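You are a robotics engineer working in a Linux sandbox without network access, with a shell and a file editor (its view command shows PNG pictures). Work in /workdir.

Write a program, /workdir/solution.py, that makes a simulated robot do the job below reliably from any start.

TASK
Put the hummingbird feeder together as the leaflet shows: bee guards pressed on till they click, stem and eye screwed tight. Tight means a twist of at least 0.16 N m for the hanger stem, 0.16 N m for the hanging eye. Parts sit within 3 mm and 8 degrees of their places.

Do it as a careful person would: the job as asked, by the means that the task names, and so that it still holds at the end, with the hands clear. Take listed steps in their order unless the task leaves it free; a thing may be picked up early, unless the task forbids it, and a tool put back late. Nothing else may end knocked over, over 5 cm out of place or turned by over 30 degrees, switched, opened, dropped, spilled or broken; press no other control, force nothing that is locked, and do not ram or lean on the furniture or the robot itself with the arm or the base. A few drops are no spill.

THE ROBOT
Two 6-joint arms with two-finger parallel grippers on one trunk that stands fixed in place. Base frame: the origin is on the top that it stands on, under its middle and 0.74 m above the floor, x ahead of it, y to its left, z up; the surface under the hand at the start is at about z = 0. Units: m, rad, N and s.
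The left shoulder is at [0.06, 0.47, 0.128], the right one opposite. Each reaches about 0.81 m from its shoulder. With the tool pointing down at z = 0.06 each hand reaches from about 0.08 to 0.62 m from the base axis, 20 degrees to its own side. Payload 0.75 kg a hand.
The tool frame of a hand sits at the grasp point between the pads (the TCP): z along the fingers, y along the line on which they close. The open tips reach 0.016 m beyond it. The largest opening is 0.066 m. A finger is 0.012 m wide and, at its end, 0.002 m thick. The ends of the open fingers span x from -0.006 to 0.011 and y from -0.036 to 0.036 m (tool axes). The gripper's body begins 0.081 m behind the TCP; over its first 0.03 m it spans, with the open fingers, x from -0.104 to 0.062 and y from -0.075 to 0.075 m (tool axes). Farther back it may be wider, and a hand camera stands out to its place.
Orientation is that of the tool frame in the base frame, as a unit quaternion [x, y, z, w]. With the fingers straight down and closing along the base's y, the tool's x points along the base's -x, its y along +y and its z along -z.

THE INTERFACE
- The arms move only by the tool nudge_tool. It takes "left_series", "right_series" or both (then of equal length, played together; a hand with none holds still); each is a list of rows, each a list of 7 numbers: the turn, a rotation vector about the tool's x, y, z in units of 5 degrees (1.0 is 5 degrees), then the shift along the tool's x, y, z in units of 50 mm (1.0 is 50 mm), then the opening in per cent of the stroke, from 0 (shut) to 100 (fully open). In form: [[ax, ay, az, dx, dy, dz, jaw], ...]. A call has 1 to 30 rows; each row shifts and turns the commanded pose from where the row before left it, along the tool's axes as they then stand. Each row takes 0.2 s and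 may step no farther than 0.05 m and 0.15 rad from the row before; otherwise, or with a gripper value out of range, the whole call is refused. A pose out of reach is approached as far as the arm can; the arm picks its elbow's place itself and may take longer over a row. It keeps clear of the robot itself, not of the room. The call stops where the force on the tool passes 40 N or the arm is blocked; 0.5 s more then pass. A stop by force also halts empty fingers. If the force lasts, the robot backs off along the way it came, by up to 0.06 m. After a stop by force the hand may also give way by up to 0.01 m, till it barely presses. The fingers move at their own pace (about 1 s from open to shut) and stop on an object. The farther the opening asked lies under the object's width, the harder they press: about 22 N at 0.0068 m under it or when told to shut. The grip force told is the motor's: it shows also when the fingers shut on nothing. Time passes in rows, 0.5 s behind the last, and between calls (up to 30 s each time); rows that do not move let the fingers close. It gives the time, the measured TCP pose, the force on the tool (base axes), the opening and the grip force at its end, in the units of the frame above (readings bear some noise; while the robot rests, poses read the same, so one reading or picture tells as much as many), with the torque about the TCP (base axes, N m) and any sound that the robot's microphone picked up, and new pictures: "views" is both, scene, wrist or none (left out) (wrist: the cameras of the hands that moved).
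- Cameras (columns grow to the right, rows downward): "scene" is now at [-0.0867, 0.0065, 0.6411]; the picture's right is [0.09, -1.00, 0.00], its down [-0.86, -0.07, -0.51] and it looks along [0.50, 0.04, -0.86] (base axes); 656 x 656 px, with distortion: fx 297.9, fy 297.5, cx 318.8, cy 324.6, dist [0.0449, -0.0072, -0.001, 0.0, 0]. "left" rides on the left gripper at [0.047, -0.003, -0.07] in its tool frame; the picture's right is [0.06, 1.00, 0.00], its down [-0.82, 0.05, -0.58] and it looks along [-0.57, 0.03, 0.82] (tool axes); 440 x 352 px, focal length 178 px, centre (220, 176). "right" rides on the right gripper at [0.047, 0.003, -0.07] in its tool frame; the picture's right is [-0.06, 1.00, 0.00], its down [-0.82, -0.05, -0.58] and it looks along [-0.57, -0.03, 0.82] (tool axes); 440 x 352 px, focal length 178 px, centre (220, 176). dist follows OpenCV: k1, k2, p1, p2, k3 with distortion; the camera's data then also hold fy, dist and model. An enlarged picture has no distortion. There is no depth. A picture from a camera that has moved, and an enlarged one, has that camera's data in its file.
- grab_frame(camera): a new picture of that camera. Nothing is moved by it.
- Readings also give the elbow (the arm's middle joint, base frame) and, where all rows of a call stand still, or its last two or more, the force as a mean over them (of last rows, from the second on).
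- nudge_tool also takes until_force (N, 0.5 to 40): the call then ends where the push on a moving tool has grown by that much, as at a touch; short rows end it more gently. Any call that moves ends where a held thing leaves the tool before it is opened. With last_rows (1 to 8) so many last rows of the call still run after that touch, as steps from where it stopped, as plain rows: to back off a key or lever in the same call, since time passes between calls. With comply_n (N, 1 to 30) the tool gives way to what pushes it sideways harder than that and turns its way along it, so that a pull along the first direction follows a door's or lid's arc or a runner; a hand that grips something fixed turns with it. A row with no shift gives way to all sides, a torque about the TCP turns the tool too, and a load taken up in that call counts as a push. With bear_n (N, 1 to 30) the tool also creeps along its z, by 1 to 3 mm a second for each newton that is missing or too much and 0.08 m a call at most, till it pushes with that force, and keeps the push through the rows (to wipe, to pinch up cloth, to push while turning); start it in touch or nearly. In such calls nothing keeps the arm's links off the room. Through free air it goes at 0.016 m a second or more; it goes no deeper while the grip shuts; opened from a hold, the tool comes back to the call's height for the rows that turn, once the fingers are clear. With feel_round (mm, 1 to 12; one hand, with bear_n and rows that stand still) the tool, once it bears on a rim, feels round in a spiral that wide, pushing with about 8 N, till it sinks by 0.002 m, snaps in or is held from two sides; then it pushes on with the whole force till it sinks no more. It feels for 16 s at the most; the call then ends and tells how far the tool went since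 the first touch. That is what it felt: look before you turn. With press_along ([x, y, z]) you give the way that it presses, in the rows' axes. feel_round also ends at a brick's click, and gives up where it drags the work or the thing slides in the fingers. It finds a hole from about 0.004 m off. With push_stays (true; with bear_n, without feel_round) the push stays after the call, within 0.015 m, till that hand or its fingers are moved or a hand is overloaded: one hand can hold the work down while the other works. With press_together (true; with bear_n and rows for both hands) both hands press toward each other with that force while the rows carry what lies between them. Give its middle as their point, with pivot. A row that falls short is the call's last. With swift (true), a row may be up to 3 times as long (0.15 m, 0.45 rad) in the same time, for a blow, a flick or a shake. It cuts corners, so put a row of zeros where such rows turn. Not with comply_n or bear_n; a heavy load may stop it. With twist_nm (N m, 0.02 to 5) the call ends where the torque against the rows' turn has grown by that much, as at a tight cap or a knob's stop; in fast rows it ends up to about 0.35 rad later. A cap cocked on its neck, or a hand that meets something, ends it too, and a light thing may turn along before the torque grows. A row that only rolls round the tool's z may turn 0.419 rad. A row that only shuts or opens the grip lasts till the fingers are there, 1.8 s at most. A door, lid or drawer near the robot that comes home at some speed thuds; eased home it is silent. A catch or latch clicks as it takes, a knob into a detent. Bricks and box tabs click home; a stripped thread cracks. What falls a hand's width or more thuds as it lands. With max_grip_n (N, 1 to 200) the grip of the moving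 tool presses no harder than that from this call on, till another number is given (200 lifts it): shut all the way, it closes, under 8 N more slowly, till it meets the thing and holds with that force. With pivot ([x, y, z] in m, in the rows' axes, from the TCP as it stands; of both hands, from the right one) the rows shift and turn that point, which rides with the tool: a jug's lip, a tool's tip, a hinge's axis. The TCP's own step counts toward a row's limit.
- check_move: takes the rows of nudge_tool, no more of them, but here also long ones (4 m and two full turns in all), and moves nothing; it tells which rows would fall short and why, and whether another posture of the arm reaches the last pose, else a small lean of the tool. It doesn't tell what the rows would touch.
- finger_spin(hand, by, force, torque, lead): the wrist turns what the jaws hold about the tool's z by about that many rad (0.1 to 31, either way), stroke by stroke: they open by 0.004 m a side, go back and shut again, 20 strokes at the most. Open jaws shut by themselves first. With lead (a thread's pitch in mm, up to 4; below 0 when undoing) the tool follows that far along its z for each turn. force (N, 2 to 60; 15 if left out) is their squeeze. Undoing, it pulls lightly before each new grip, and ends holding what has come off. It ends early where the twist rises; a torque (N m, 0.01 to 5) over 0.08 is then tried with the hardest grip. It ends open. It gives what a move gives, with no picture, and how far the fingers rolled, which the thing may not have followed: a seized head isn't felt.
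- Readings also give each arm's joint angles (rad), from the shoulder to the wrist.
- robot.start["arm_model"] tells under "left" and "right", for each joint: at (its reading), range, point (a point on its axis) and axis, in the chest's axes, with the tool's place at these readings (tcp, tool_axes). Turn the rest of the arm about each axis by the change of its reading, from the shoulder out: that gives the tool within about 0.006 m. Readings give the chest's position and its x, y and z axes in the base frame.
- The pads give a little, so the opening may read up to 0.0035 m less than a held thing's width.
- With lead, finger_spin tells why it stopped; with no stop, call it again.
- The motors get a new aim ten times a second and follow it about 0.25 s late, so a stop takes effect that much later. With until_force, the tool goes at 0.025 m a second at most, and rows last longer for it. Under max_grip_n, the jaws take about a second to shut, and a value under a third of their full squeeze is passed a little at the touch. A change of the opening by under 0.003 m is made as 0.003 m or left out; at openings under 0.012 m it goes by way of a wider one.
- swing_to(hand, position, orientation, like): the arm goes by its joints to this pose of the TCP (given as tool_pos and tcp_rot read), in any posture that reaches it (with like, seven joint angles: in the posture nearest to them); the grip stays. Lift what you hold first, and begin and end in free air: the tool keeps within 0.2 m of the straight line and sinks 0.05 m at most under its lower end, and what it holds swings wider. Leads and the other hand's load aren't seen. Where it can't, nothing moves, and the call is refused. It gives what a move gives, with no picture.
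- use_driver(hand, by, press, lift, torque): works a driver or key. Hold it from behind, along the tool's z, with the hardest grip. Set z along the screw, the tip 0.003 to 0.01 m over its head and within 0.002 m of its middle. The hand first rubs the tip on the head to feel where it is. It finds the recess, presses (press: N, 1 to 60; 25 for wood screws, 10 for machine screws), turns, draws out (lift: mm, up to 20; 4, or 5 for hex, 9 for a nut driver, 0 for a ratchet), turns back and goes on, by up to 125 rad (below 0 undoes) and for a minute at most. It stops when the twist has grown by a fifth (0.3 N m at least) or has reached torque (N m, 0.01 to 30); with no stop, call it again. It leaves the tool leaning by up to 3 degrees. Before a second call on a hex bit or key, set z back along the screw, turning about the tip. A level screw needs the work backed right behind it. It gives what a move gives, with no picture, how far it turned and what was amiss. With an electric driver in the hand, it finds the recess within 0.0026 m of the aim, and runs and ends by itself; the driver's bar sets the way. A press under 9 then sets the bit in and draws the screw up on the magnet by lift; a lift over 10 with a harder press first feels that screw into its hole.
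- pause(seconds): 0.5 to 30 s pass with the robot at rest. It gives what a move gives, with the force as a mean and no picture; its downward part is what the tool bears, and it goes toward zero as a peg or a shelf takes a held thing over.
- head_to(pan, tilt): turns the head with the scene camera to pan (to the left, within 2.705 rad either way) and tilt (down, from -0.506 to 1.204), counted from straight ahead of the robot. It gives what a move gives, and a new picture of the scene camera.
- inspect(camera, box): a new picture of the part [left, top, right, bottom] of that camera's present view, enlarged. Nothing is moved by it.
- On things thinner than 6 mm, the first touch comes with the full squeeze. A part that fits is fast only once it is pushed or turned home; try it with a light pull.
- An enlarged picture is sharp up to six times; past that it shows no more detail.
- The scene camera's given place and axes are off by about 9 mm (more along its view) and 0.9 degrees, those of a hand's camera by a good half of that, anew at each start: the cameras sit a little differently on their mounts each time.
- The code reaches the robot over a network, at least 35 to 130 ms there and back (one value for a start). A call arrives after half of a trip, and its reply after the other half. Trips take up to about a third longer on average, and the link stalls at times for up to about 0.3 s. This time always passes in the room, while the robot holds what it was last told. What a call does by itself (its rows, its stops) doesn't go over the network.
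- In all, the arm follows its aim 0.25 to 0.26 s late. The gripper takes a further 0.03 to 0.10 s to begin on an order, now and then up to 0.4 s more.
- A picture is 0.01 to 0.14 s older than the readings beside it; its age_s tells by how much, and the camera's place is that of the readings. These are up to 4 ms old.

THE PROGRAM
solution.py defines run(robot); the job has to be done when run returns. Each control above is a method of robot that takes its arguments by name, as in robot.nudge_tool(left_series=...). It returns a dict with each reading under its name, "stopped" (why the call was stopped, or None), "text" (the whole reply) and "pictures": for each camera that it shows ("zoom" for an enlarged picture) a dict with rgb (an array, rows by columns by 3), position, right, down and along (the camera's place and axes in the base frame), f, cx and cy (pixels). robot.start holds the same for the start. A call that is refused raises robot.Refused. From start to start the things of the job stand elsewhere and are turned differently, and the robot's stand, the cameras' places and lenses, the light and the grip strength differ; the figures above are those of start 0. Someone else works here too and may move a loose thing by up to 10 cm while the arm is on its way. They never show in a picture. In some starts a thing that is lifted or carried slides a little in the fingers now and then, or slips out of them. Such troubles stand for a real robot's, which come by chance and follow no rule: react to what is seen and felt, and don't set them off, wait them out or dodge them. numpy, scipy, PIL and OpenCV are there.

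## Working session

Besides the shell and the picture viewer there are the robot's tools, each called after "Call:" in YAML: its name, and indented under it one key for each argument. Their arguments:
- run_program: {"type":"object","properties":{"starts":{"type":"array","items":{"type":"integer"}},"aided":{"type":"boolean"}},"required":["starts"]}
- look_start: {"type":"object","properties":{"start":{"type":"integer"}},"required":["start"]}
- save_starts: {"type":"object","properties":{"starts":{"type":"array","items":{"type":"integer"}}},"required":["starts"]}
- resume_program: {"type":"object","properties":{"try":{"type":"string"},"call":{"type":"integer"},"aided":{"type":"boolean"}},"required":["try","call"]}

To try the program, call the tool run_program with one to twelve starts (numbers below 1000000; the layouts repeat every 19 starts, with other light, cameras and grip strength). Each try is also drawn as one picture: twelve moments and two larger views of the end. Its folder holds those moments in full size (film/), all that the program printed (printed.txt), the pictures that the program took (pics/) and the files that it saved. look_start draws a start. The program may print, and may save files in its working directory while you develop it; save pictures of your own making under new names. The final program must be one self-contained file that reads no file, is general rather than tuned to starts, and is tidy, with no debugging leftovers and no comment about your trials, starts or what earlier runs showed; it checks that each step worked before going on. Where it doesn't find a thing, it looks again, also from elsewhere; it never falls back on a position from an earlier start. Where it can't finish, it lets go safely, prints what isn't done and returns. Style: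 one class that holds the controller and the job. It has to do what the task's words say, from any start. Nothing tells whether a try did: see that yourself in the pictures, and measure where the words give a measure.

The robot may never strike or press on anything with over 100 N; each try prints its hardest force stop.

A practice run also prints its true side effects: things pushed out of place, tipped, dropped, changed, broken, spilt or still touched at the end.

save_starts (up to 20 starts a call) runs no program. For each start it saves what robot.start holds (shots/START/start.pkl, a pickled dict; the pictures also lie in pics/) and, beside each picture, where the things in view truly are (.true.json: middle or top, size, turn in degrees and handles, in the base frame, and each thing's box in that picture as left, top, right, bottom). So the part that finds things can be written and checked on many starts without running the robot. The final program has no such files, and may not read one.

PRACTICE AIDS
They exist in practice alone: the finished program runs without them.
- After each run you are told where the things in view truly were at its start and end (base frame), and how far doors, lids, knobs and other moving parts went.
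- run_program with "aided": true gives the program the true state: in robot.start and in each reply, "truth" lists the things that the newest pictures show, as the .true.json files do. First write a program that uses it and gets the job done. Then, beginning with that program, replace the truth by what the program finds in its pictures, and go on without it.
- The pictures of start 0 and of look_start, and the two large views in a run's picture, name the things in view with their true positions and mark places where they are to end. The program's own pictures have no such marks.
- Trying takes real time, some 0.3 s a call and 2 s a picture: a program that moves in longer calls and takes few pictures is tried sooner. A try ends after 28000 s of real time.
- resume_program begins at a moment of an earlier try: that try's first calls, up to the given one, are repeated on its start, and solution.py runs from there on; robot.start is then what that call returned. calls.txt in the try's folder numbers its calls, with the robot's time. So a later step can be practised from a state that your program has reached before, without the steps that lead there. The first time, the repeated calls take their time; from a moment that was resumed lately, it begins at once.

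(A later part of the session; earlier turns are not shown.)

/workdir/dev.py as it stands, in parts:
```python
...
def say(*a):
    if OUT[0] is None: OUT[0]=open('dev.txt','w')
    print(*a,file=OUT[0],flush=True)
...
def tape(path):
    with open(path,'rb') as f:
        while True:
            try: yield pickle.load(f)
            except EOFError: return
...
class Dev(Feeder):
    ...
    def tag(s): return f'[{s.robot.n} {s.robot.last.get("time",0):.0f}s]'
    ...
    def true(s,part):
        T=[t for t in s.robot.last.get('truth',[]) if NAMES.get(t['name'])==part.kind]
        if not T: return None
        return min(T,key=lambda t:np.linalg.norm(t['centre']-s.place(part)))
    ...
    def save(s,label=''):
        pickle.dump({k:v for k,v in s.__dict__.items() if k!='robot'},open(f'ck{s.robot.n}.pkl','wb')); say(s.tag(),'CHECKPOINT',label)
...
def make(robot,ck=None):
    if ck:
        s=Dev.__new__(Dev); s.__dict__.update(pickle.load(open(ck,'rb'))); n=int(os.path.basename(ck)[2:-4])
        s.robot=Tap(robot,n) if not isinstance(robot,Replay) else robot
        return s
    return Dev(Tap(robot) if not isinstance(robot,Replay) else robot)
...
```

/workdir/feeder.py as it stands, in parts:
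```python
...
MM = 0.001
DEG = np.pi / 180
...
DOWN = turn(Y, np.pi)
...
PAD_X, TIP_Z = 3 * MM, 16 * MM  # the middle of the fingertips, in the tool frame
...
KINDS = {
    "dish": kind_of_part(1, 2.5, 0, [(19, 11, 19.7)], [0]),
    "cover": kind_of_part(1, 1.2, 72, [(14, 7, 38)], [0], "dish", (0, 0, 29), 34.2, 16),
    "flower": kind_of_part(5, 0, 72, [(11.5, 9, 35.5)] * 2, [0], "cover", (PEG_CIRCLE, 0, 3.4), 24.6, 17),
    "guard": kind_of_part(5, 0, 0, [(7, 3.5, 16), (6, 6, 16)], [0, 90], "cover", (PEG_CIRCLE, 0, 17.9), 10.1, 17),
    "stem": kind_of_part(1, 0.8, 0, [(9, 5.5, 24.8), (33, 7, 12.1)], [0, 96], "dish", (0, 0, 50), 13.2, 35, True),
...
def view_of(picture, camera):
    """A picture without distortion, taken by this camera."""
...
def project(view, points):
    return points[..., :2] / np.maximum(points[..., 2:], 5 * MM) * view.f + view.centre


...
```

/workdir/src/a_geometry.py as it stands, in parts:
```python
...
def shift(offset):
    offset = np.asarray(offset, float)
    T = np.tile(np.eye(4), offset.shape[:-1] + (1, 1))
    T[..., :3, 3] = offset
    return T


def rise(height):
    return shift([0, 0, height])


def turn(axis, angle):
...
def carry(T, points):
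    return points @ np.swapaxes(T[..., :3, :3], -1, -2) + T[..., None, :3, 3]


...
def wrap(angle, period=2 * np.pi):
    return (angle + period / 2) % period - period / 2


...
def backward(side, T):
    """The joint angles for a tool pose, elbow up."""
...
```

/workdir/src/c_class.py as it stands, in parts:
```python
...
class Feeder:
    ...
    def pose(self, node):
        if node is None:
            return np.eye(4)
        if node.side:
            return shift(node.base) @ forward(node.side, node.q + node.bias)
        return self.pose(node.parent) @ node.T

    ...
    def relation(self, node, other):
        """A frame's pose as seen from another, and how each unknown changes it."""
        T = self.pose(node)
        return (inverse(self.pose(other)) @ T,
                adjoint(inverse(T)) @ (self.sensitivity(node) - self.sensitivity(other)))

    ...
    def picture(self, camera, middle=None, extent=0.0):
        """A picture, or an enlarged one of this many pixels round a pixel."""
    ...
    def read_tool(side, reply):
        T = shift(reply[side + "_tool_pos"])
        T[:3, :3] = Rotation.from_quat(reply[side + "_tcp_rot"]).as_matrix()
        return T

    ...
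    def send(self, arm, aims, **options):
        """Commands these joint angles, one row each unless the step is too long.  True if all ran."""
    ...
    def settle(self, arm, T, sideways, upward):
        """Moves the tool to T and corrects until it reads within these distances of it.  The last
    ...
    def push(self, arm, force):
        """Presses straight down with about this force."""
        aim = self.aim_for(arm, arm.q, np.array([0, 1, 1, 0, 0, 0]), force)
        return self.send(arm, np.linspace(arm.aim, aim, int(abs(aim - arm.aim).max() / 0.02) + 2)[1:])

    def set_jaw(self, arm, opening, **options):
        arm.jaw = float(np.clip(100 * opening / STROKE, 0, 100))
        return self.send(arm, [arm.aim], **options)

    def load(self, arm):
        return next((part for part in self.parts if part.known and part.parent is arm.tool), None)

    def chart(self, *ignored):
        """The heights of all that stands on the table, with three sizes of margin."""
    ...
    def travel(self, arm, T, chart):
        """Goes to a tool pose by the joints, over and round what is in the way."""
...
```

```bash
cd /workdir && cut -c1-400 runs/020_start12/dev.txt
```

```text
cover {'name': 'feeder cover', 'centre': [0.253, -0.016, 0.044], 'size': [0.209, 0.209, 0.029], 'yaw': 108.0, 'tilt': 0, 'foot_top_z': [0.029, 0.058]} 61.20582732248594
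bearing [ 144. -144.  -72.   -0.   72.] 4
[[-0.21 -0.95 -0.23  0.29]
 [-0.64  0.31 -0.71  0.08]
 [ 0.74  0.   -0.67  0.05]
 [ 0.    0.    0.    1.  ]] [-0.8   0.35  2.   -1.19  0.76 -1.13] False
[233 342s]   go l 15 [305 134  86] e [0.2 0.8 0.4] dq [-2 -7  3  8 -9 -2] F [0.0, 0.2, 0.5] 
True
[234 342s] out q5 -2.695 lag -0.005 z 72.6 F [-0.2, -0.5, -0.3] T -0.02 FL [0.0, 0.2, 0.5] w 0.0333 true ([0.253, -0.016], -73.0) dish -62.0 cov 108.0 179.0 
[235 345s]   go l 6 [286  77  61] e [0.4 0.9 0.5] dq [ 0 -5  5  0 -6  5] F [-0.9, 1.7, 0.4] 
[236 345s] over q5 -2.695 lag -0.005 z 72.4 F [-0.3, -0.6, -0.1] T -0.06 FL [-0.9, 1.7, 0.4] w 0.0333 true ([0.253, -0.016], -73.0) dish None cov 108.0 179.0 
[237 346s]   go l 4 [287  75  46] e [ 1.  -0.7  4. ] dq [ 1 -8  1 -6  1  3] F [0.0, 0.5, 5.5] 
[240 347s] held q5 -2.695 lag -0.005 z 72.1 F [-0.2, -0.7, 0.1] T -0.02 FL [0.2, -0.2, 9.5] w 0.0333 true ([0.254, -0.014], -73.0) dish None cov 108.0 179.0 
[240 347s] CHECKPOINT held
[242 350s] grip q5 -2.696 lag 0.000 z 71.9 F [-1.1, -0.1, 3.7] T -0.01 FL [1.2, -0.7, 12.5] w 0.0235 true ([0.254, -0.013], -74.0) dish None cov 107.0 179.0 
[244 351s] roll q5 -2.551 lag 0.014 z 71.3 F [-0.6, 1.3, 3.3] T 0.17 FL [-0.2, 0.5, 11.8] w 0.0235 true ([0.253, -0.014], -82.0) dish None cov 106.0 172.0 
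[246 353s] roll q5 -2.396 lag 0.020 z 70.8 F [-1.1, 0.7, 1.4] T 0.15 FL [0.6, -0.5, 12.0] w 0.0235 true ([0.252, -0.013], -90.0) dish None cov 105.0 165.0 
[248 354s] roll q5 -2.234 lag 0.018 z 70.1 F [-1.2, 1.3, 4.7] T 0.22 FL [0.1, -0.2, 10.5] w 0.0235 true ([0.251, -0.014], -99.0) dish None cov 104.0 157.0 
[250 356s] roll q5 -2.076 lag 0.020 z 70.0 F [-0.6, 1.1, 0.2] T 0.26 FL [0.9, 0.2, 12.6] w 0.0235 true ([0.251, -0.014], -108.0) dish None cov 104.0 148.0 
[252 358s] roll q5 -1.917 lag 0.020 z 70.1 F [-1.5, 2.4, 0.6] T 0.32 FL [-0.9, 0.7, 11.9] w 0.0235 true ([0.25, -0.013], -116.0) dish None cov 103.0 141.0 
[254 359s] roll q5 -1.761 lag 0.024 z 70.3 F [-1.7, 1.2, 1.3] T 0.34 FL [1.4, -0.4, 11.7] w 0.0235 true ([0.249, -0.013], -124.0) dish None cov 100.0 136.0 
[256 361s] roll q5 -1.600 lag 0.024 z 70.2 F [-1.4, 1.8, -0.9] T 0.32 FL [1.9, -1.3, 10.2] w 0.0235 true ([0.247, -0.012], -132.0) dish None cov 98.0 130.0 
[258 362s] roll q5 -1.440 lag 0.024 z 70.3 F [-0.7, 2.2, 2.5] T 0.37 FL [1.3, -0.5, 11.6] w 0.0235 true ([0.246, -0.012], -140.0) dish None cov 97.0 123.0 
[258 362s] let_go stem12 at [252.87  -0.78  50.15] lean 0.6 w 0.0235 F [-0.7, 2.2, 2.5]
[262 367s] grip q5 -2.695 lag 0.003 z 70.1 F [-0.3, 2.0, 5.6] T 0.0 FL [0.1, 0.7, 12.7] w 0.0252 true ([0.249, -0.013], -137.0) dish None cov 100.0 123.0 
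[264 368s] roll q5 -2.539 lag 0.007 z 70.0 F [0.9, 0.5, 5.1] T -0.09 FL [-0.1, 0.0, 12.4] w 0.0244 true ([0.249, -0.013], -137.0) dish None cov 100.0 123.0 
[266 370s] roll q5 -2.386 lag 0.014 z 70.1 F [-1.1, 0.3, 2.0] T 0.13 FL [-0.3, 0.8, 11.1] w 0.0235 true ([0.249, -0.013], -137.0) dish None cov 100.0 123.0 
[268 372s] roll q5 -2.239 lag 0.027 z 69.9 F [-0.7, 1.5, 1.2] T 0.35 FL [2.6, -1.5, 10.6] w 0.0235 true ([0.246, -0.013], -141.0) dish None cov 97.0 122.0 
[270 373s] roll q5 -2.072 lag 0.020 z 70.0 F [-1.8, -0.2, 2.0] T 0.33 FL [0.4, 0.0, 11.0] w 0.0235 true ([0.243, -0.012], -149.0) dish None cov 93.0 118.0 
[272 375s] roll q5 -1.912 lag 0.020 z 69.9 F [-1.8, 3.3, 0.9] T 0.33 FL [0.2, -0.3, 10.5] w 0.0235 true ([0.241, -0.01], -158.0) dish None cov 85.0 117.0 
[274 376s] roll q5 -1.754 lag 0.022 z 69.7 F [-0.3, 3.6, 0.6] T 0.3 FL [0.6, 0.5, 10.1] w 0.0235 true ([0.24, -0.009], -166.0) dish None cov 78.0 116.0 
[276 378s] roll q5 -1.592 lag 0.020 z 69.7 F [-1.4, 1.6, 3.9] T 0.32 FL [0.7, 0.3, 10.9] w 0.0241 true ([0.239, -0.009], -169.0) dish None cov 76.0 115.0 
[278 380s] roll q5 -1.424 lag 0.011 z 69.8 F [-1.6, 0.8, -0.8] T 0.11 FL [0.1, -0.6, 12.4] w 0.0238 true ([0.239, -0.009], -170.0) dish None cov 75.0 115.0 
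[278 380s] let_go stem12 at [249.03  -0.03  49.7 ] lean 0.7 w 0.0238 F [-1.6, 0.8, -0.8]
[282 384s] grip q5 -2.697 lag 0.001 z 69.9 F [0.2, 1.4, 6.0] T 0.03 FL [1.5, -0.2, 7.5] w 0.022 true ([0.239, -0.017], -165.0) dish None cov 81.0 114.0 
[283 387s]   EXTRA {'stopped in row 4 (right hand)': 'the held thing left the tool; the commanded pose is now the measured one'}
[284 387s] roll q5 -2.546 lag 0.000 z 70.4 F [0.2, 0.7, 3.5] T 0.0 FL [0.2, 0.2, 1.7] w 0.0067 true ([0.235, -0.022], -164.0) dish None cov 82.0 114.0 stopped in row 4 (right hand): the held thing left the tool; the commanded pose is now the measured one
[286 388s] roll q5 -2.396 lag 0.010 z 70.6 F [-0.4, 0.2, -0.5] T 0.2 FL [1.8, -0.5, 0.9] w 0.0064 true ([0.232, -0.019], -172.0) dish None cov 74.0 114.0 
[288 390s] roll q5 -2.239 lag 0.013 z 70.9 F [-1.2, 1.9, 0.9] T 0.22 FL [2.3, 1.0, 1.3] w 0.0067 true ([0.229, -0.015], -180.0) dish None cov 66.0 114.0 
[290 391s] roll q5 -2.076 lag 0.011 z 71.0 F [-0.5, -0.1, -4.2] T 0.05 FL [0.7, 0.3, -0.3] w 0.0067 true ([0.227, -0.013], 172.0) dish None cov 59.0 113.0 
[292 393s] roll q5 -1.916 lag 0.010 z 70.8 F [-2.0, -1.1, 0.0] T 0.14 FL [1.5, 1.3, 1.4] w 0.007 true ([0.225, -0.009], 167.0) dish None cov 54.0 113.0 
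[294 395s] roll q5 -1.758 lag 0.013 z 70.6 F [-3.2, -1.3, 2.7] T 0.25 FL [3.1, 1.2, 1.1] w 0.007 true ([0.223, -0.007], 164.0) dish None cov 51.0 113.0 
[296 396s] roll q5 -1.596 lag 0.010 z 70.9 F [-1.9, -3.7, 5.4] T 0.07 FL [1.5, 2.3, 0.7] w 0.002 true ([0.221, -0.003], 162.0) dish None cov 49.0 113.0 
[297 398s]   EXTRA {'stopped in row 3 (right hand)': 'the held thing left the tool; the commanded pose is now the measured one'}
[298 398s] roll q5 -1.521 lag 0.000 z 70.9 F [-0.5, 0.0, 0.3] T 0.07 FL [0.6, 0.9, 0.8] w 0.0 true ([0.214, -0.003], 159.0) dish None cov 47.0 112.0 stopped in row 3 (right hand): the held thing left the tool; the commanded pose is now the measured one
[298 398s] let_go stem12 at [254.41   0.61  50.73] lean 1.8 w 0.0 F [-0.5, 0.0, 0.3]
```

```bash
cd /workdir && cat > solution.py <<'E'
import sys; sys.path.insert(0,'/workdir')
from dev import *
def run(robot):
    s=make(robot,'/workdir/runs/018_start12/ck229.pkl'); s.VERB=1
    L,arm=s.arms; part=s.load(arm); spec=KINDS['stem']
    def st(tag):
        t=s.true(part); d=s.true(s.dish); c=s.true(s.cover); r=s.reply
        say(s.tag(),tag,'q5 %.3f lag %.3f'%(arm.q[5],arm.aim[5]-arm.q[5]),'z %.1f'%(s.pose(arm.tool)[2,3]*1000),'F',r['right_contact_force'],'T',r['right_ft_torque'][2],'w',arm.width,'true',t and (t['centre'][:2],t['yaw']),'dish',d and d['yaw'],'cov',c and (c['yaw']),'s-c',t and c and wrap(t['yaw']-c['yaw'],360),'s-d',t and d and wrap(t['yaw']-d['yaw'],360),r['stopped'] or '')
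    s.send(arm,[arm.aim*[1,1,1,1,1,0]+[0,0,0,0,0,-2.7]])
    C=s.pose(s.cover); chart=s.chart(); b=72*DEG
    T=shift(C[:3,3]+0.17*np.array([np.cos(b),np.sin(b),0])+[0,0,0.04])@turn(Z,b)@turn(Y,48*DEG)@DOWN@shift([0.002,0,-TIP_Z])
    s.set_jaw(L,0.066)
    say(s.travel(L,T,chart))
    s.picture(L.camera); st('out')
    s.settle(arm,rise(2*MM)@s.pose(arm.tool),1.0*MM,1*MM); s.save('watching')
    s.set_jaw(arm,0); st('grip')
    for F in (0,4,8,10,0):
        s.push(arm,F); st('push %d'%F)
        for k in range(5):
            s.send(arm,[arm.aim+[0,0,0,0,0,.04*k] for k in (1,2,3,4)]); s.picture(L.camera); st('roll')
E
```

```text
(no output)
```

Call:
resume_program:
  try: "018_start12"
  call: 229
  aided: true

```text
start 12: the program ran to its end; ended at 390 s after 61 calls; force stops 0; side effects: feeder cover is still touched; feeder stem is still touched; picture: runs/021_start12/film.png
truly, at the start (base frame, m): feeder dish middle [0.372, 0.002, 0.032], turned -87.0 degrees; feeder cover middle [0.392, 0.373, 0.014], turned 134.0 degrees; feeder flower middle [0.186, -0.172, 0.008], turned 58.0 degrees; feeder flower middle [0.343, -0.305, 0.008], turned -41.0 degrees; feeder flower middle [0.167, -0.347, 0.008], turned 135.0 degrees; feeder flower middle [0.554, 0.107, 0.008], turned 37.0 degrees; feeder flower middle [0.416, -0.405, 0.008], turned 171.0 degrees; ant moat middle [0.362, 0.176, 0.012], turned 17.0 degrees; bee guard middle [0.342, -0.484, 0.008], turned 166.0 degrees; bee guard middle [0.262, -0.12, 0.008], turned 22.0 degrees; bee guard middle [0.295, 0.126, 0.008], turned -169.0 degrees; bee guard middle [0.363, -0.216, 0.008], turned -50.0 degrees; bee guard middle [0.418, -0.33, 0.008], turned 18.0 degrees; hanger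 stem middle [0.406, -0.135, 0.01], turned 35.0 degrees; hanging eye middle [0.449, -0.248, 0.008], turned -120.0 degrees; hummingbird feeder leaflet middle [0.651, -0.261, 0.133], turned -96.0 degrees
truly, at the end (base frame, m): feeder dish middle [0.27, -0.026, 0.032], turned 131.0 degrees; feeder cover middle [0.27, -0.026, 0.044], turned -59.0 degrees; feeder flower middle [0.327, -0.031, 0.042], turned 155.0 degrees; feeder flower middle [0.293, 0.028, 0.042], turned 155.0 degrees; feeder flower middle [0.167, -0.347, 0.008], turned 135.0 degrees; feeder flower middle [0.554, 0.107, 0.008], turned 37.0 degrees; ant moat middle [0.362, 0.176, 0.012], turned 17.0 degrees; bee guard middle [0.342, -0.484, 0.008], turned 166.0 degrees; bee guard middle [0.293, 0.027, 0.058], turned -138.0 degrees; bee guard middle [0.295, 0.126, 0.008], turned -169.0 degrees; bee guard middle [0.363, -0.216, 0.008], turned -50.0 degrees; bee guard middle [0.418, -0.33, 0.008], turned 18.0 degrees; hanger stem middle [0.27, -0.027, 0.096], turned 100.0 degrees; hanging eye middle [0.449, -0.248, 0.008], turned -120.0 degrees; hummingbird feeder leaflet middle [0.651, -0.261, 0.133], turned -96.0 degrees
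```

```bash
cd /workdir && cut -c1-400 runs/021_start12/dev.txt; ls runs/021_start12/pics | head -5
```

```text
[232 342s]   go l 15 [317 171  83] e [0.1 0.6 0.2] dq [-1 -4  2  5 -4  3] F [-0.2, 0.3, 0.4] 
True
[233 342s] out q5 -2.695 lag -0.005 z 72.6 F [-1.2, -0.8, 0.4] T -0.03 w 0.0333 true ([0.253, -0.016], -73.0) dish -62.0 cov 108.0 s-c 179.0 s-d -11.0 
[234 343s]   go r 1 [260  -2  75] e [-0.2 -0.3  0.1] dq [ 0 -2  4  0 -3  0] F [0.7, 1.7, -1.2] 
[234 343s] CHECKPOINT watching
[235 344s] grip q5 -2.694 lag -0.001 z 75.1 F [0.2, 1.9, 0.0] T -0.01 w 0.0235 true ([0.252, -0.014], -73.0) dish -61.0 cov 108.0 s-c 179.0 s-d -12.0 
[236 345s] push 0 q5 -2.694 lag -0.000 z 75.0 F [-0.6, 0.6, 4.4] T -0.03 w 0.0235 true ([0.252, -0.014], -73.0) dish -61.0 cov 108.0 s-c 179.0 s-d -12.0 
[238 347s] roll q5 -2.552 lag 0.017 z 74.8 F [1.9, 2.4, 4.2] T 0.12 w 0.0235 true ([0.253, -0.014], -81.0) dish -68.0 cov 102.0 s-c 177.0 s-d -13.0 
[240 348s] roll q5 -2.396 lag 0.022 z 74.7 F [0.8, 1.6, 5.3] T 0.22 w 0.0235 true ([0.253, -0.014], -89.0) dish -75.0 cov 95.0 s-c 176.0 s-d -14.0 
[242 350s] roll q5 -2.235 lag 0.021 z 74.6 F [1.3, 1.1, 2.9] T 0.14 w 0.0235 true ([0.253, -0.014], -98.0) dish -83.0 cov 87.0 s-c 175.0 s-d -15.0 
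[244 352s] roll q5 -2.068 lag 0.014 z 74.6 F [-0.1, 0.2, 3.8] T 0.09 w 0.0235 true ([0.253, -0.015], -108.0) dish -91.0 cov 78.0 s-c 174.0 s-d -17.0 
[246 353s] roll q5 -1.913 lag 0.019 z 74.2 F [1.6, 0.2, 2.5] T 0.15 w 0.0235 true ([0.254, -0.014], -116.0) dish -100.0 cov 70.0 s-c 174.0 s-d -16.0 
[247 354s] push 4 q5 -1.911 lag -0.002 z 74.2 F [0.9, 3.2, 9.3] T -0.01 w 0.0235 true ([0.254, -0.014], -117.0) dish -100.0 cov 70.0 s-c 173.0 s-d -17.0 
[249 356s] roll q5 -1.778 lag 0.025 z 74.4 F [2.2, 1.7, 9.9] T 0.36 w 0.0235 true ([0.255, -0.014], -124.0) dish -103.0 cov 66.0 s-c 170.0 s-d -21.0 
[251 358s] roll q5 -1.611 lag 0.018 z 74.3 F [1.4, 2.3, 11.0] T 0.32 w 0.0235 true ([0.257, -0.015], -133.0) dish -112.0 cov 57.0 s-c 170.0 s-d -21.0 
[253 359s] roll q5 -1.456 lag 0.023 z 74.2 F [0.6, -0.5, 6.5] T 0.29 w 0.0235 true ([0.257, -0.015], -142.0) dish -121.0 cov 49.0 s-c 169.0 s-d -21.0 
[255 361s] roll q5 -1.292 lag 0.019 z 74.3 F [1.5, 1.3, 7.4] T 0.24 w 0.0235 true ([0.258, -0.015], -151.0) dish -129.0 cov 40.0 s-c 169.0 s-d -22.0 
[257 362s] roll q5 -1.129 lag 0.017 z 74.0 F [1.0, 0.7, 10.9] T 0.34 w 0.0235 true ([0.258, -0.016], -160.0) dish -138.0 cov 31.0 s-c 169.0 s-d -22.0 
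[258 364s] push 8 q5 -1.128 lag -0.002 z 74.0 F [0.8, 2.8, 13.2] T 0.03 w 0.0235 true ([0.258, -0.016], -160.0) dish -138.0 cov 31.0 s-c 169.0 s-d -22.0 
[260 365s] roll q5 -0.992 lag 0.023 z 73.8 F [0.7, -0.3, 11.7] T 0.32 w 0.0235 true ([0.257, -0.018], -168.0) dish -145.0 cov 24.0 s-c 168.0 s-d -23.0 
[262 367s] roll q5 -0.836 lag 0.027 z 73.8 F [1.1, 0.3, 12.7] T 0.39 w 0.0235 true ([0.258, -0.018], -176.0) dish -153.0 cov 16.0 s-c 168.0 s-d -23.0 
[264 368s] roll q5 -0.665 lag 0.016 z 73.5 F [-1.2, -0.7, 13.6] T 0.34 w 0.0235 true ([0.258, -0.018], 175.0) dish -162.0 cov 7.0 s-c 168.0 s-d -23.0 
[266 370s] roll q5 -0.517 lag 0.028 z 73.4 F [1.2, 0.0, 12.5] T 0.38 w 0.0235 true ([0.258, -0.017], 166.0) dish -170.0 cov 0.0 s-c 166.0 s-d -24.0 
[268 371s] roll q5 -0.351 lag 0.021 z 73.4 F [-0.2, 0.1, 11.1] T 0.32 w 0.0238 true ([0.259, -0.017], 157.0) dish -178.0 cov -9.0 s-c 166.0 s-d -25.0 
[269 373s] push 10 q5 -0.350 lag -0.000 z 73.2 F [-0.1, 1.3, 14.7] T 0.09 w 0.0235 true ([0.259, -0.017], 157.0) dish -178.0 cov -9.0 s-c 166.0 s-d -25.0 
[271 374s] roll q5 -0.215 lag 0.024 z 72.3 F [-0.2, -0.6, 12.5] T 0.37 w 0.0241 true ([0.259, -0.018], 154.0) dish 178.0 cov -12.0 s-c 166.0 s-d -24.0 
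[273 376s] roll q5 -0.041 lag 0.010 z 70.2 F [-1.1, -1.9, 11.7] T 0.05 w 0.0241 true ([0.259, -0.018], 153.0) dish 178.0 cov -13.0 s-c 166.0 s-d -25.0 
[275 378s] roll q5 0.117 lag 0.012 z 69.3 F [-2.9, -2.5, 12.9] T 0.03 w 0.0229 true ([0.259, -0.017], 153.0) dish 178.0 cov -13.0 s-c 166.0 s-d -25.0 
[277 379s] roll q5 0.272 lag 0.017 z 69.2 F [-1.7, -1.8, 11.0] T 0.15 w 0.0223 true ([0.26, -0.016], 151.0) dish 177.0 cov -14.0 s-c 165.0 s-d -26.0 
[279 381s] roll q5 0.428 lag 0.021 z 69.1 F [-1.0, 1.2, 11.6] T 0.29 w 0.0223 true ([0.261, -0.016], 145.0) dish 175.0 cov -15.0 s-c 160.0 s-d -30.0 
[280 382s] push 0 q5 0.428 lag 0.000 z 69.1 F [0.6, 1.6, 6.8] T -0.13 w 0.0223 true ([0.261, -0.016], 145.0) dish 175.0 cov -16.0 s-c 161.0 s-d -30.0 
[282 383s] roll q5 0.576 lag 0.012 z 69.2 F [-0.3, 0.8, 2.3] T 0.13 w 0.022 true ([0.263, -0.018], 137.0) dish 167.0 cov -24.0 s-c 161.0 s-d -30.0 
[284 385s] roll q5 0.735 lag 0.013 z 69.1 F [0.5, -0.7, 2.2] T 0.17 w 0.022 true ([0.266, -0.021], 127.0) dish 158.0 cov -33.0 s-c 160.0 s-d -31.0 
[286 387s] roll q5 0.892 lag 0.016 z 69.3 F [1.4, -0.3, 3.0] T 0.15 w 0.022 true ([0.268, -0.023], 118.0) dish 149.0 cov -42.0 s-c 160.0 s-d -31.0 
[288 388s] roll q5 1.054 lag 0.014 z 69.2 F [2.3, -0.1, 4.4] T 0.18 w 0.0223 true ([0.27, -0.025], 109.0) dish 140.0 cov -51.0 s-c 160.0 s-d -31.0 
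[290 390s] roll q5 1.205 lag 0.023 z 69.2 F [1.8, -0.7, 4.3] T 0.21 w 0.0223 true ([0.27, -0.027], 100.0) dish 131.0 cov -59.0 s-c 159.0 s-d -31.0 
272_left.json
272_left.png
277_left.json
277_left.png
280_left.json
```

```bash
cd /workdir && ls -la v | head -50; ls runs/00[2-6]_start12/pics | head -80
```

```text
total 27308
drwxr-xr-x 2 agent agent    4096 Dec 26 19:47 .
drwxr-xr-x 9 agent agent    4096 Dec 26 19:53 ..
-rw-r--r-- 1 agent agent 1043395 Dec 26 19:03 a.png
-rw-r--r-- 1 agent agent  470832 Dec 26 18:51 b.png
-rw-r--r-- 1 agent agent 2266045 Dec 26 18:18 leaf.png
-rw-r--r-- 1 agent agent  592033 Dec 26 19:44 o0152.png
-rw-r--r-- 1 agent agent  478579 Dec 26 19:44 o0156.png
-rw-r--r-- 1 agent agent  580300 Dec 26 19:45 o0160.png
-rw-r--r-- 1 agent agent  569975 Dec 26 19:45 o0166.png
-rw-r--r-- 1 agent agent  501704 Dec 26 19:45 o0170.png
-rw-r--r-- 1 agent agent  607860 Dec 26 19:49 o0173.png
-rw-r--r-- 1 agent agent  412626 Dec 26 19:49 o0174.png
-rw-r--r-- 1 agent agent 3416072 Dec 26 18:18 parts.png
-rw-r--r-- 1 agent agent 2983511 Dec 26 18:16 scenes0.png
-rw-r--r-- 1 agent agent 2749688 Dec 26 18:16 scenes1.png
-rw-r--r-- 1 agent agent 3534644 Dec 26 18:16 scenes2.png
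-rw-r--r-- 1 agent agent  149072 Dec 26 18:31 z006.png
-rw-r--r-- 1 agent agent  603505 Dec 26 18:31 z010.png
-rw-r--r-- 1 agent agent  600384 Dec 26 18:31 z013.png
-rw-r--r-- 1 agent agent  151707 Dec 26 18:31 z023.png
-rw-r--r-- 1 agent agent  604747 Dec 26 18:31 z027.png
-rw-r--r-- 1 agent agent  598470 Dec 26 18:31 z030.png
-rw-r--r-- 1 agent agent  159197 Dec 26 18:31 z038.png
-rw-r--r-- 1 agent agent  159527 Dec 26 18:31 z041.png
-rw-r--r-- 1 agent agent  153251 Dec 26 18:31 z044.png
-rw-r--r-- 1 agent agent  155053 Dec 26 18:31 z047.png
-rw-r--r-- 1 agent agent  197326 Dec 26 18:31 z053.png
-rw-r--r-- 1 agent agent  607010 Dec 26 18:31 z057.png
-rw-r--r-- 1 agent agent  611148 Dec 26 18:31 z060.png
-rw-r--r-- 1 agent agent  204289 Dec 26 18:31 z070.png
-rw-r--r-- 1 agent agent  637832 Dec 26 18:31 z074.png
-rw-r--r-- 1 agent agent  644585 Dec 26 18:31 z077.png
-rw-r--r-- 1 agent agent  208048 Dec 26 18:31 z087.png
-rw-r--r-- 1 agent agent  615446 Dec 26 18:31 z091.png
-rw-r--r-- 1 agent agent  618951 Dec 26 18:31 z094.png
runs/002_start12/pics:
000_left.json
000_left.png
000_right.json
000_right.png
000_scene.json
000_scene.png
001_zoom.json
001_zoom.png
002_zoom.json
002_zoom.png
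003_zoom.json
003_zoom.png
004_zoom.json
004_zoom.png
005_zoom.json
005_zoom.png
006_zoom.json
006_zoom.png
007_zoom.json
007_zoom.png
008_zoom.json
008_zoom.png
009_zoom.json
009_zoom.png
010_zoom.json
010_zoom.png
011_zoom.json
011_zoom.png

runs/003_start12/pics:
000_left.json
000_left.png
000_right.json
000_right.png
000_scene.json
000_scene.png
001_left.json
001_left.png
003_left.json
003_left.png
060_left.json
060_left.png
061_left.json
061_left.png
063_zoom.json
063_zoom.png
064_left.json
064_left.png
065_zoom.json
065_zoom.png
066_zoom.json
066_zoom.png
067_zoom.json
067_zoom.png
068_zoom.json
068_zoom.png

runs/004_start12/pics:
000_left.json
000_left.png
000_right.json
000_right.png
000_scene.json
000_scene.png
001_scene.json
001_scene.png
003_right.json
003_right.png
005_right.json
005_right.png
007_zoom.json
007_zoom.png
008_right.json
008_right.png
011_scene.json
011_scene.png
012_zoom.json
012_zoom.png
```

View /workdir/v/leaf.png

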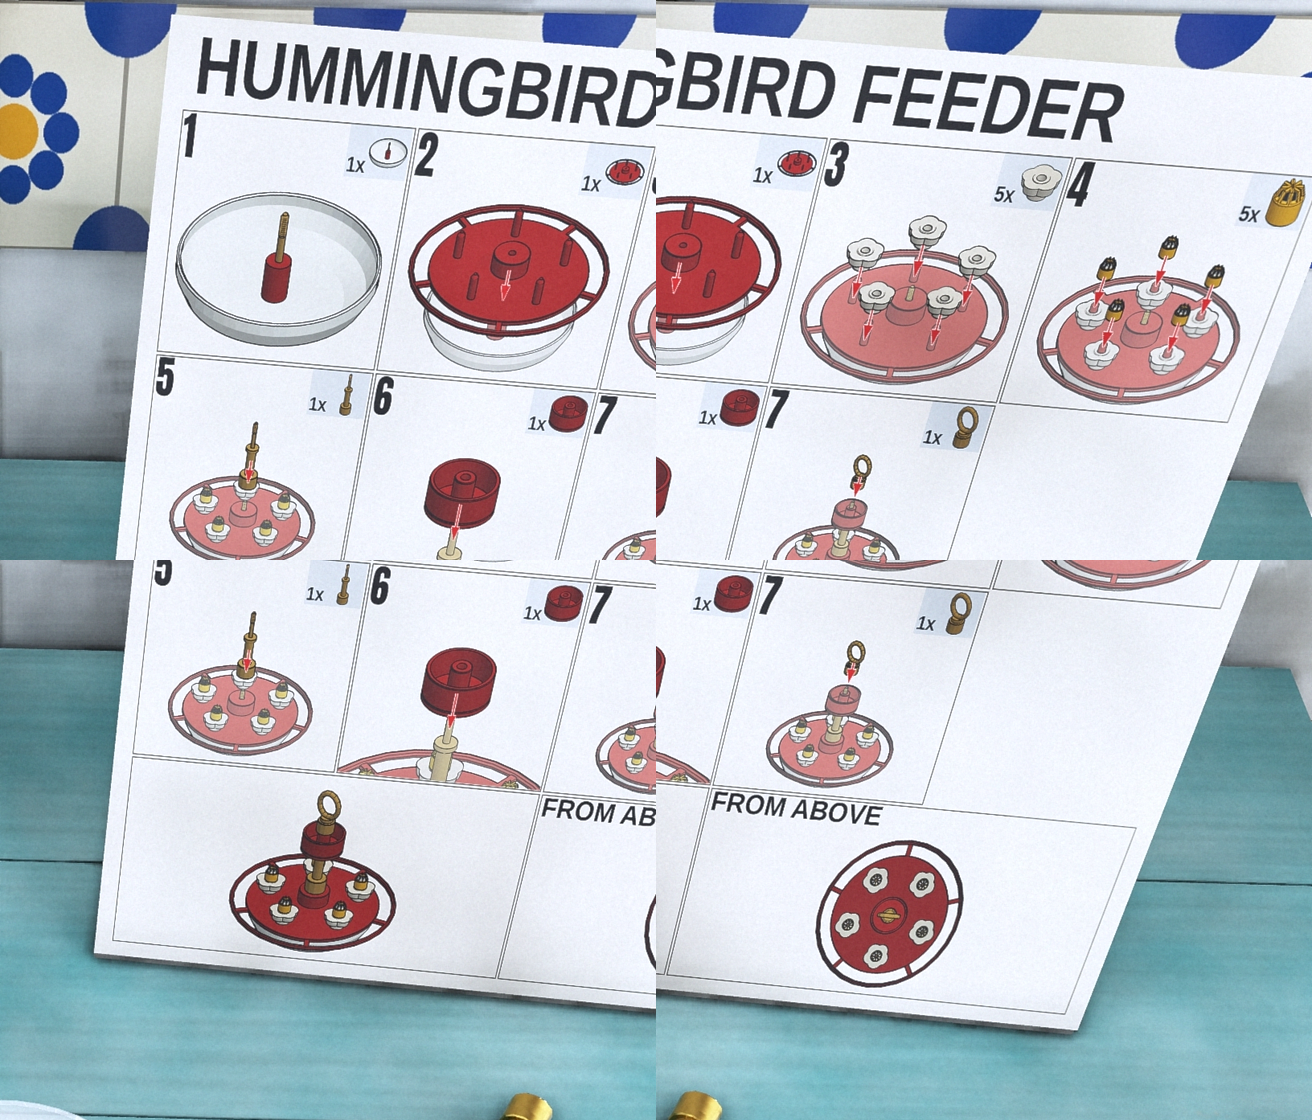

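```bash
cd /workdir && ls runs/020_start12/pics runs/020_start12/film | head -60; python3 - <<'E'
import cv2,glob,numpy as np
a=sorted(glob.glob('runs/020_start12/pics/*scene.png')); print(a)
f=sorted(glob.glob('runs/020_start12/film/*.png')); print(f)
im=cv2.imread(a[-1]); c=im[130:400,200:470]; c=cv2.resize(c,None,fx=3,fy=3,interpolation=cv2.INTER_CUBIC)
l=sorted(glob.glob('runs/021_start12/pics/*left.png')); b=cv2.resize(cv2.imread(l[0]),None,fx=1.6,fy=1.6)
b=np.pad(b,((0,810-b.shape[0]),(0,0),(0,0)))
g=(255*(np.hstack([c,b])/255.)**0.6).astype(np.uint8)
cv2.imwrite('v/a.png',g)
E
```

```text
runs/020_start12/film:
00_330s.png
01_330s.png
02_337s.png
03_337s.png
04_348s.png
05_348s.png
06_366s.png
07_366s.png
08_387s.png
09_387s.png
10_400s.png
11_400s.png

runs/020_start12/pics:
270_scene.json
270_scene.png
273_left.json
273_left.png
275_left.json
275_left.png
278_scene.json
278_scene.png
279_left.json
279_left.png
283_left.json
283_left.png
285_left.json
285_left.png
287_left.json
287_left.png
289_left.json
289_left.png
291_left.json
291_left.png
293_left.json
293_left.png
295_left.json
295_left.png
297_left.json
297_left.png
304_left.json
304_left.png
306_left.json
306_left.png
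308_left.json
308_left.png
310_left.json
310_left.png
312_left.json
312_left.png
314_left.json
314_left.png
316_left.json
316_left.png
318_left.json
318_left.png
325_left.json
325_left.png
327_left.json
['runs/020_start12/pics/270_scene.png', 'runs/020_start12/pics/278_scene.png']
['runs/020_start12/film/00_330s.png', 'runs/020_start12/film/01_330s.png', 'runs/020_start12/film/02_337s.png', 'runs/020_start12/film/03_337s.png', 'runs/020_start12/film/04_348s.png', 'runs/020_start12/film/05_348s.png', 'runs/020_start12/film/06_366s.png', 'runs/020_start12/film/07_366s.png', 'runs/020_start12/film/08_387s.png', 'runs/020_start12/film/09_387s.png', 'runs/020_start12/film/10_400s.png', 'runs/020_start12/film/11_400s.png']
```

View /workdir/v/a.png

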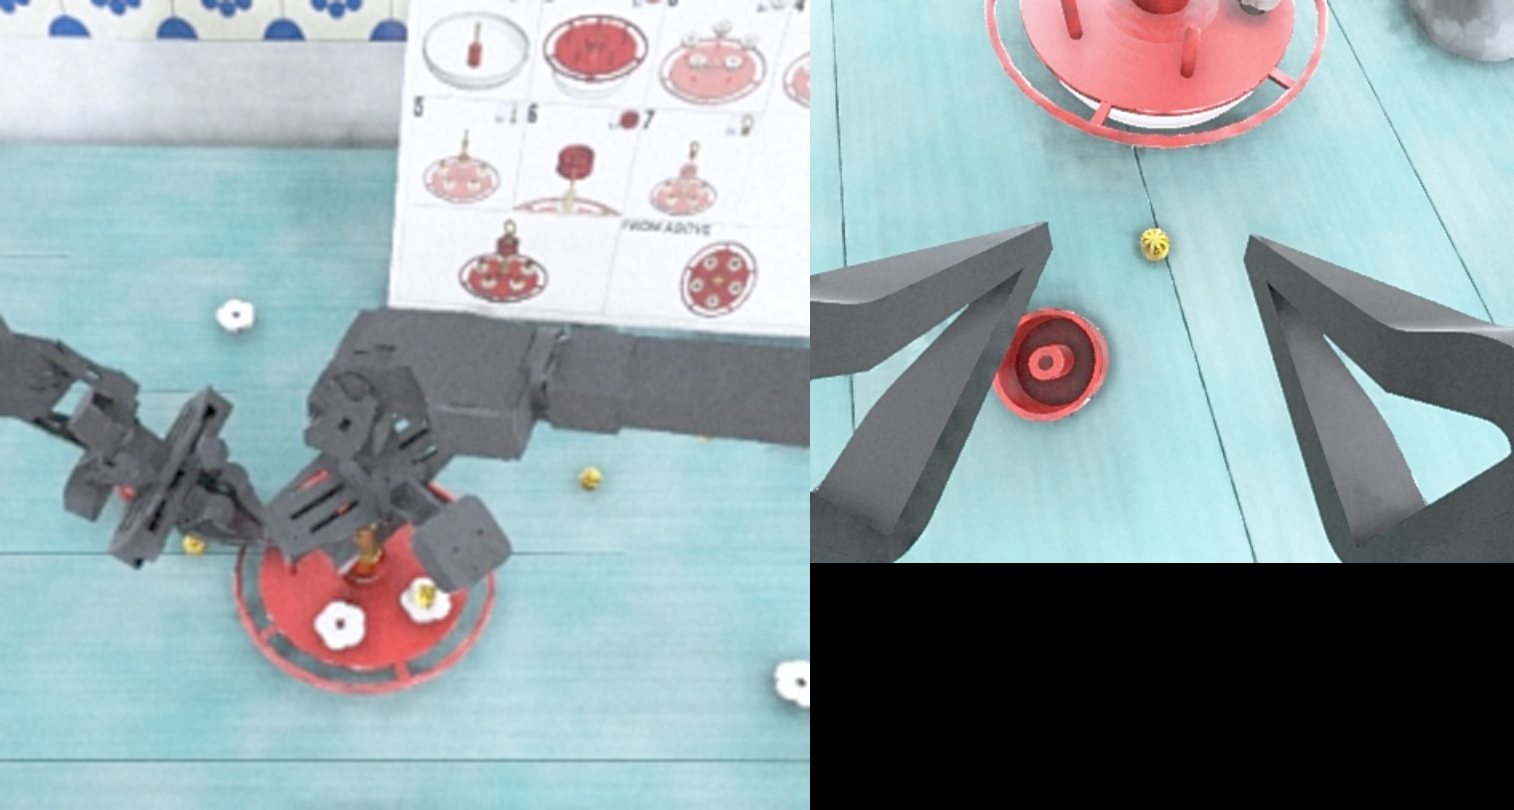

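```bash
cd /workdir && cat > t2.py <<'E'
from dev import *
s=Dev.__new__(Dev); s.__dict__.update(pickle.load(open('runs/020_start12/ck240.pkl','rb')))
B=[((-25,-75,-112),(25,75,-81)),((-106,-24,-135),(-25,24,-81)),((25,-20,-95),(62,20,-60)),((-35,-35,-235),(35,35,-112))]
def draw(s,pic,cam,crop,k):
    v=view_of(pic,cam); im=cv2.resize(np.clip(v.image,0,255).astype(np.uint8),None,fx=k,fy=k,interpolation=cv2.INTER_CUBIC)
    im=(255*(im/255.)**0.55).astype(np.uint8)
    for a in s.arms:
        for (lo,hi),c in zip(B,[(255,0,0),(0,200,0),(0,0,255),(255,0,255)]):
            P=np.array([[ (lo,hi)[i][0],(lo,hi)[j][1],(lo,hi)[l][2]] for i in (0,1) for j in (0,1) for l in (0,1)])*MM
            p=(project(v,carry(s.relation(a.tool,cam)[0],P))+.5)*k-.5
            for i in range(8):
                for b in (1,2,4):
                    if not i&b: cv2.line(im,tuple(p[i].astype(int)),tuple(p[i|b].astype(int)),c,1,cv2.LINE_AA)
    return im[crop[1]*k:crop[3]*k,crop[0]*k:crop[2]*k]
out=[]
for run,ns in (('020_start12',(239,)),('019_start12',(241,263,285))):
    for name,kw,r,n in tape(f'runs/{run}/tape.pkl'):
        if isinstance(r,dict) and 'left_tool_pos' in r:
            for a in s.arms: a.q=backward(a.side,s.read_tool(a.side,r))
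        if isinstance(r,dict) and 'scene' in r.get('pictures',{}) and (n in ns or run[2]=='0' and 235<n<241):
            out.append(draw(s,r['pictures']['scene'],s.scene,(210,220,400,350),4))
cv2.imwrite('v/a.png',np.vstack([np.hstack(out[:2]),np.hstack(out[2:4])])[...,::-1])
E
python3 t2.py
```

```text
(no output)
```

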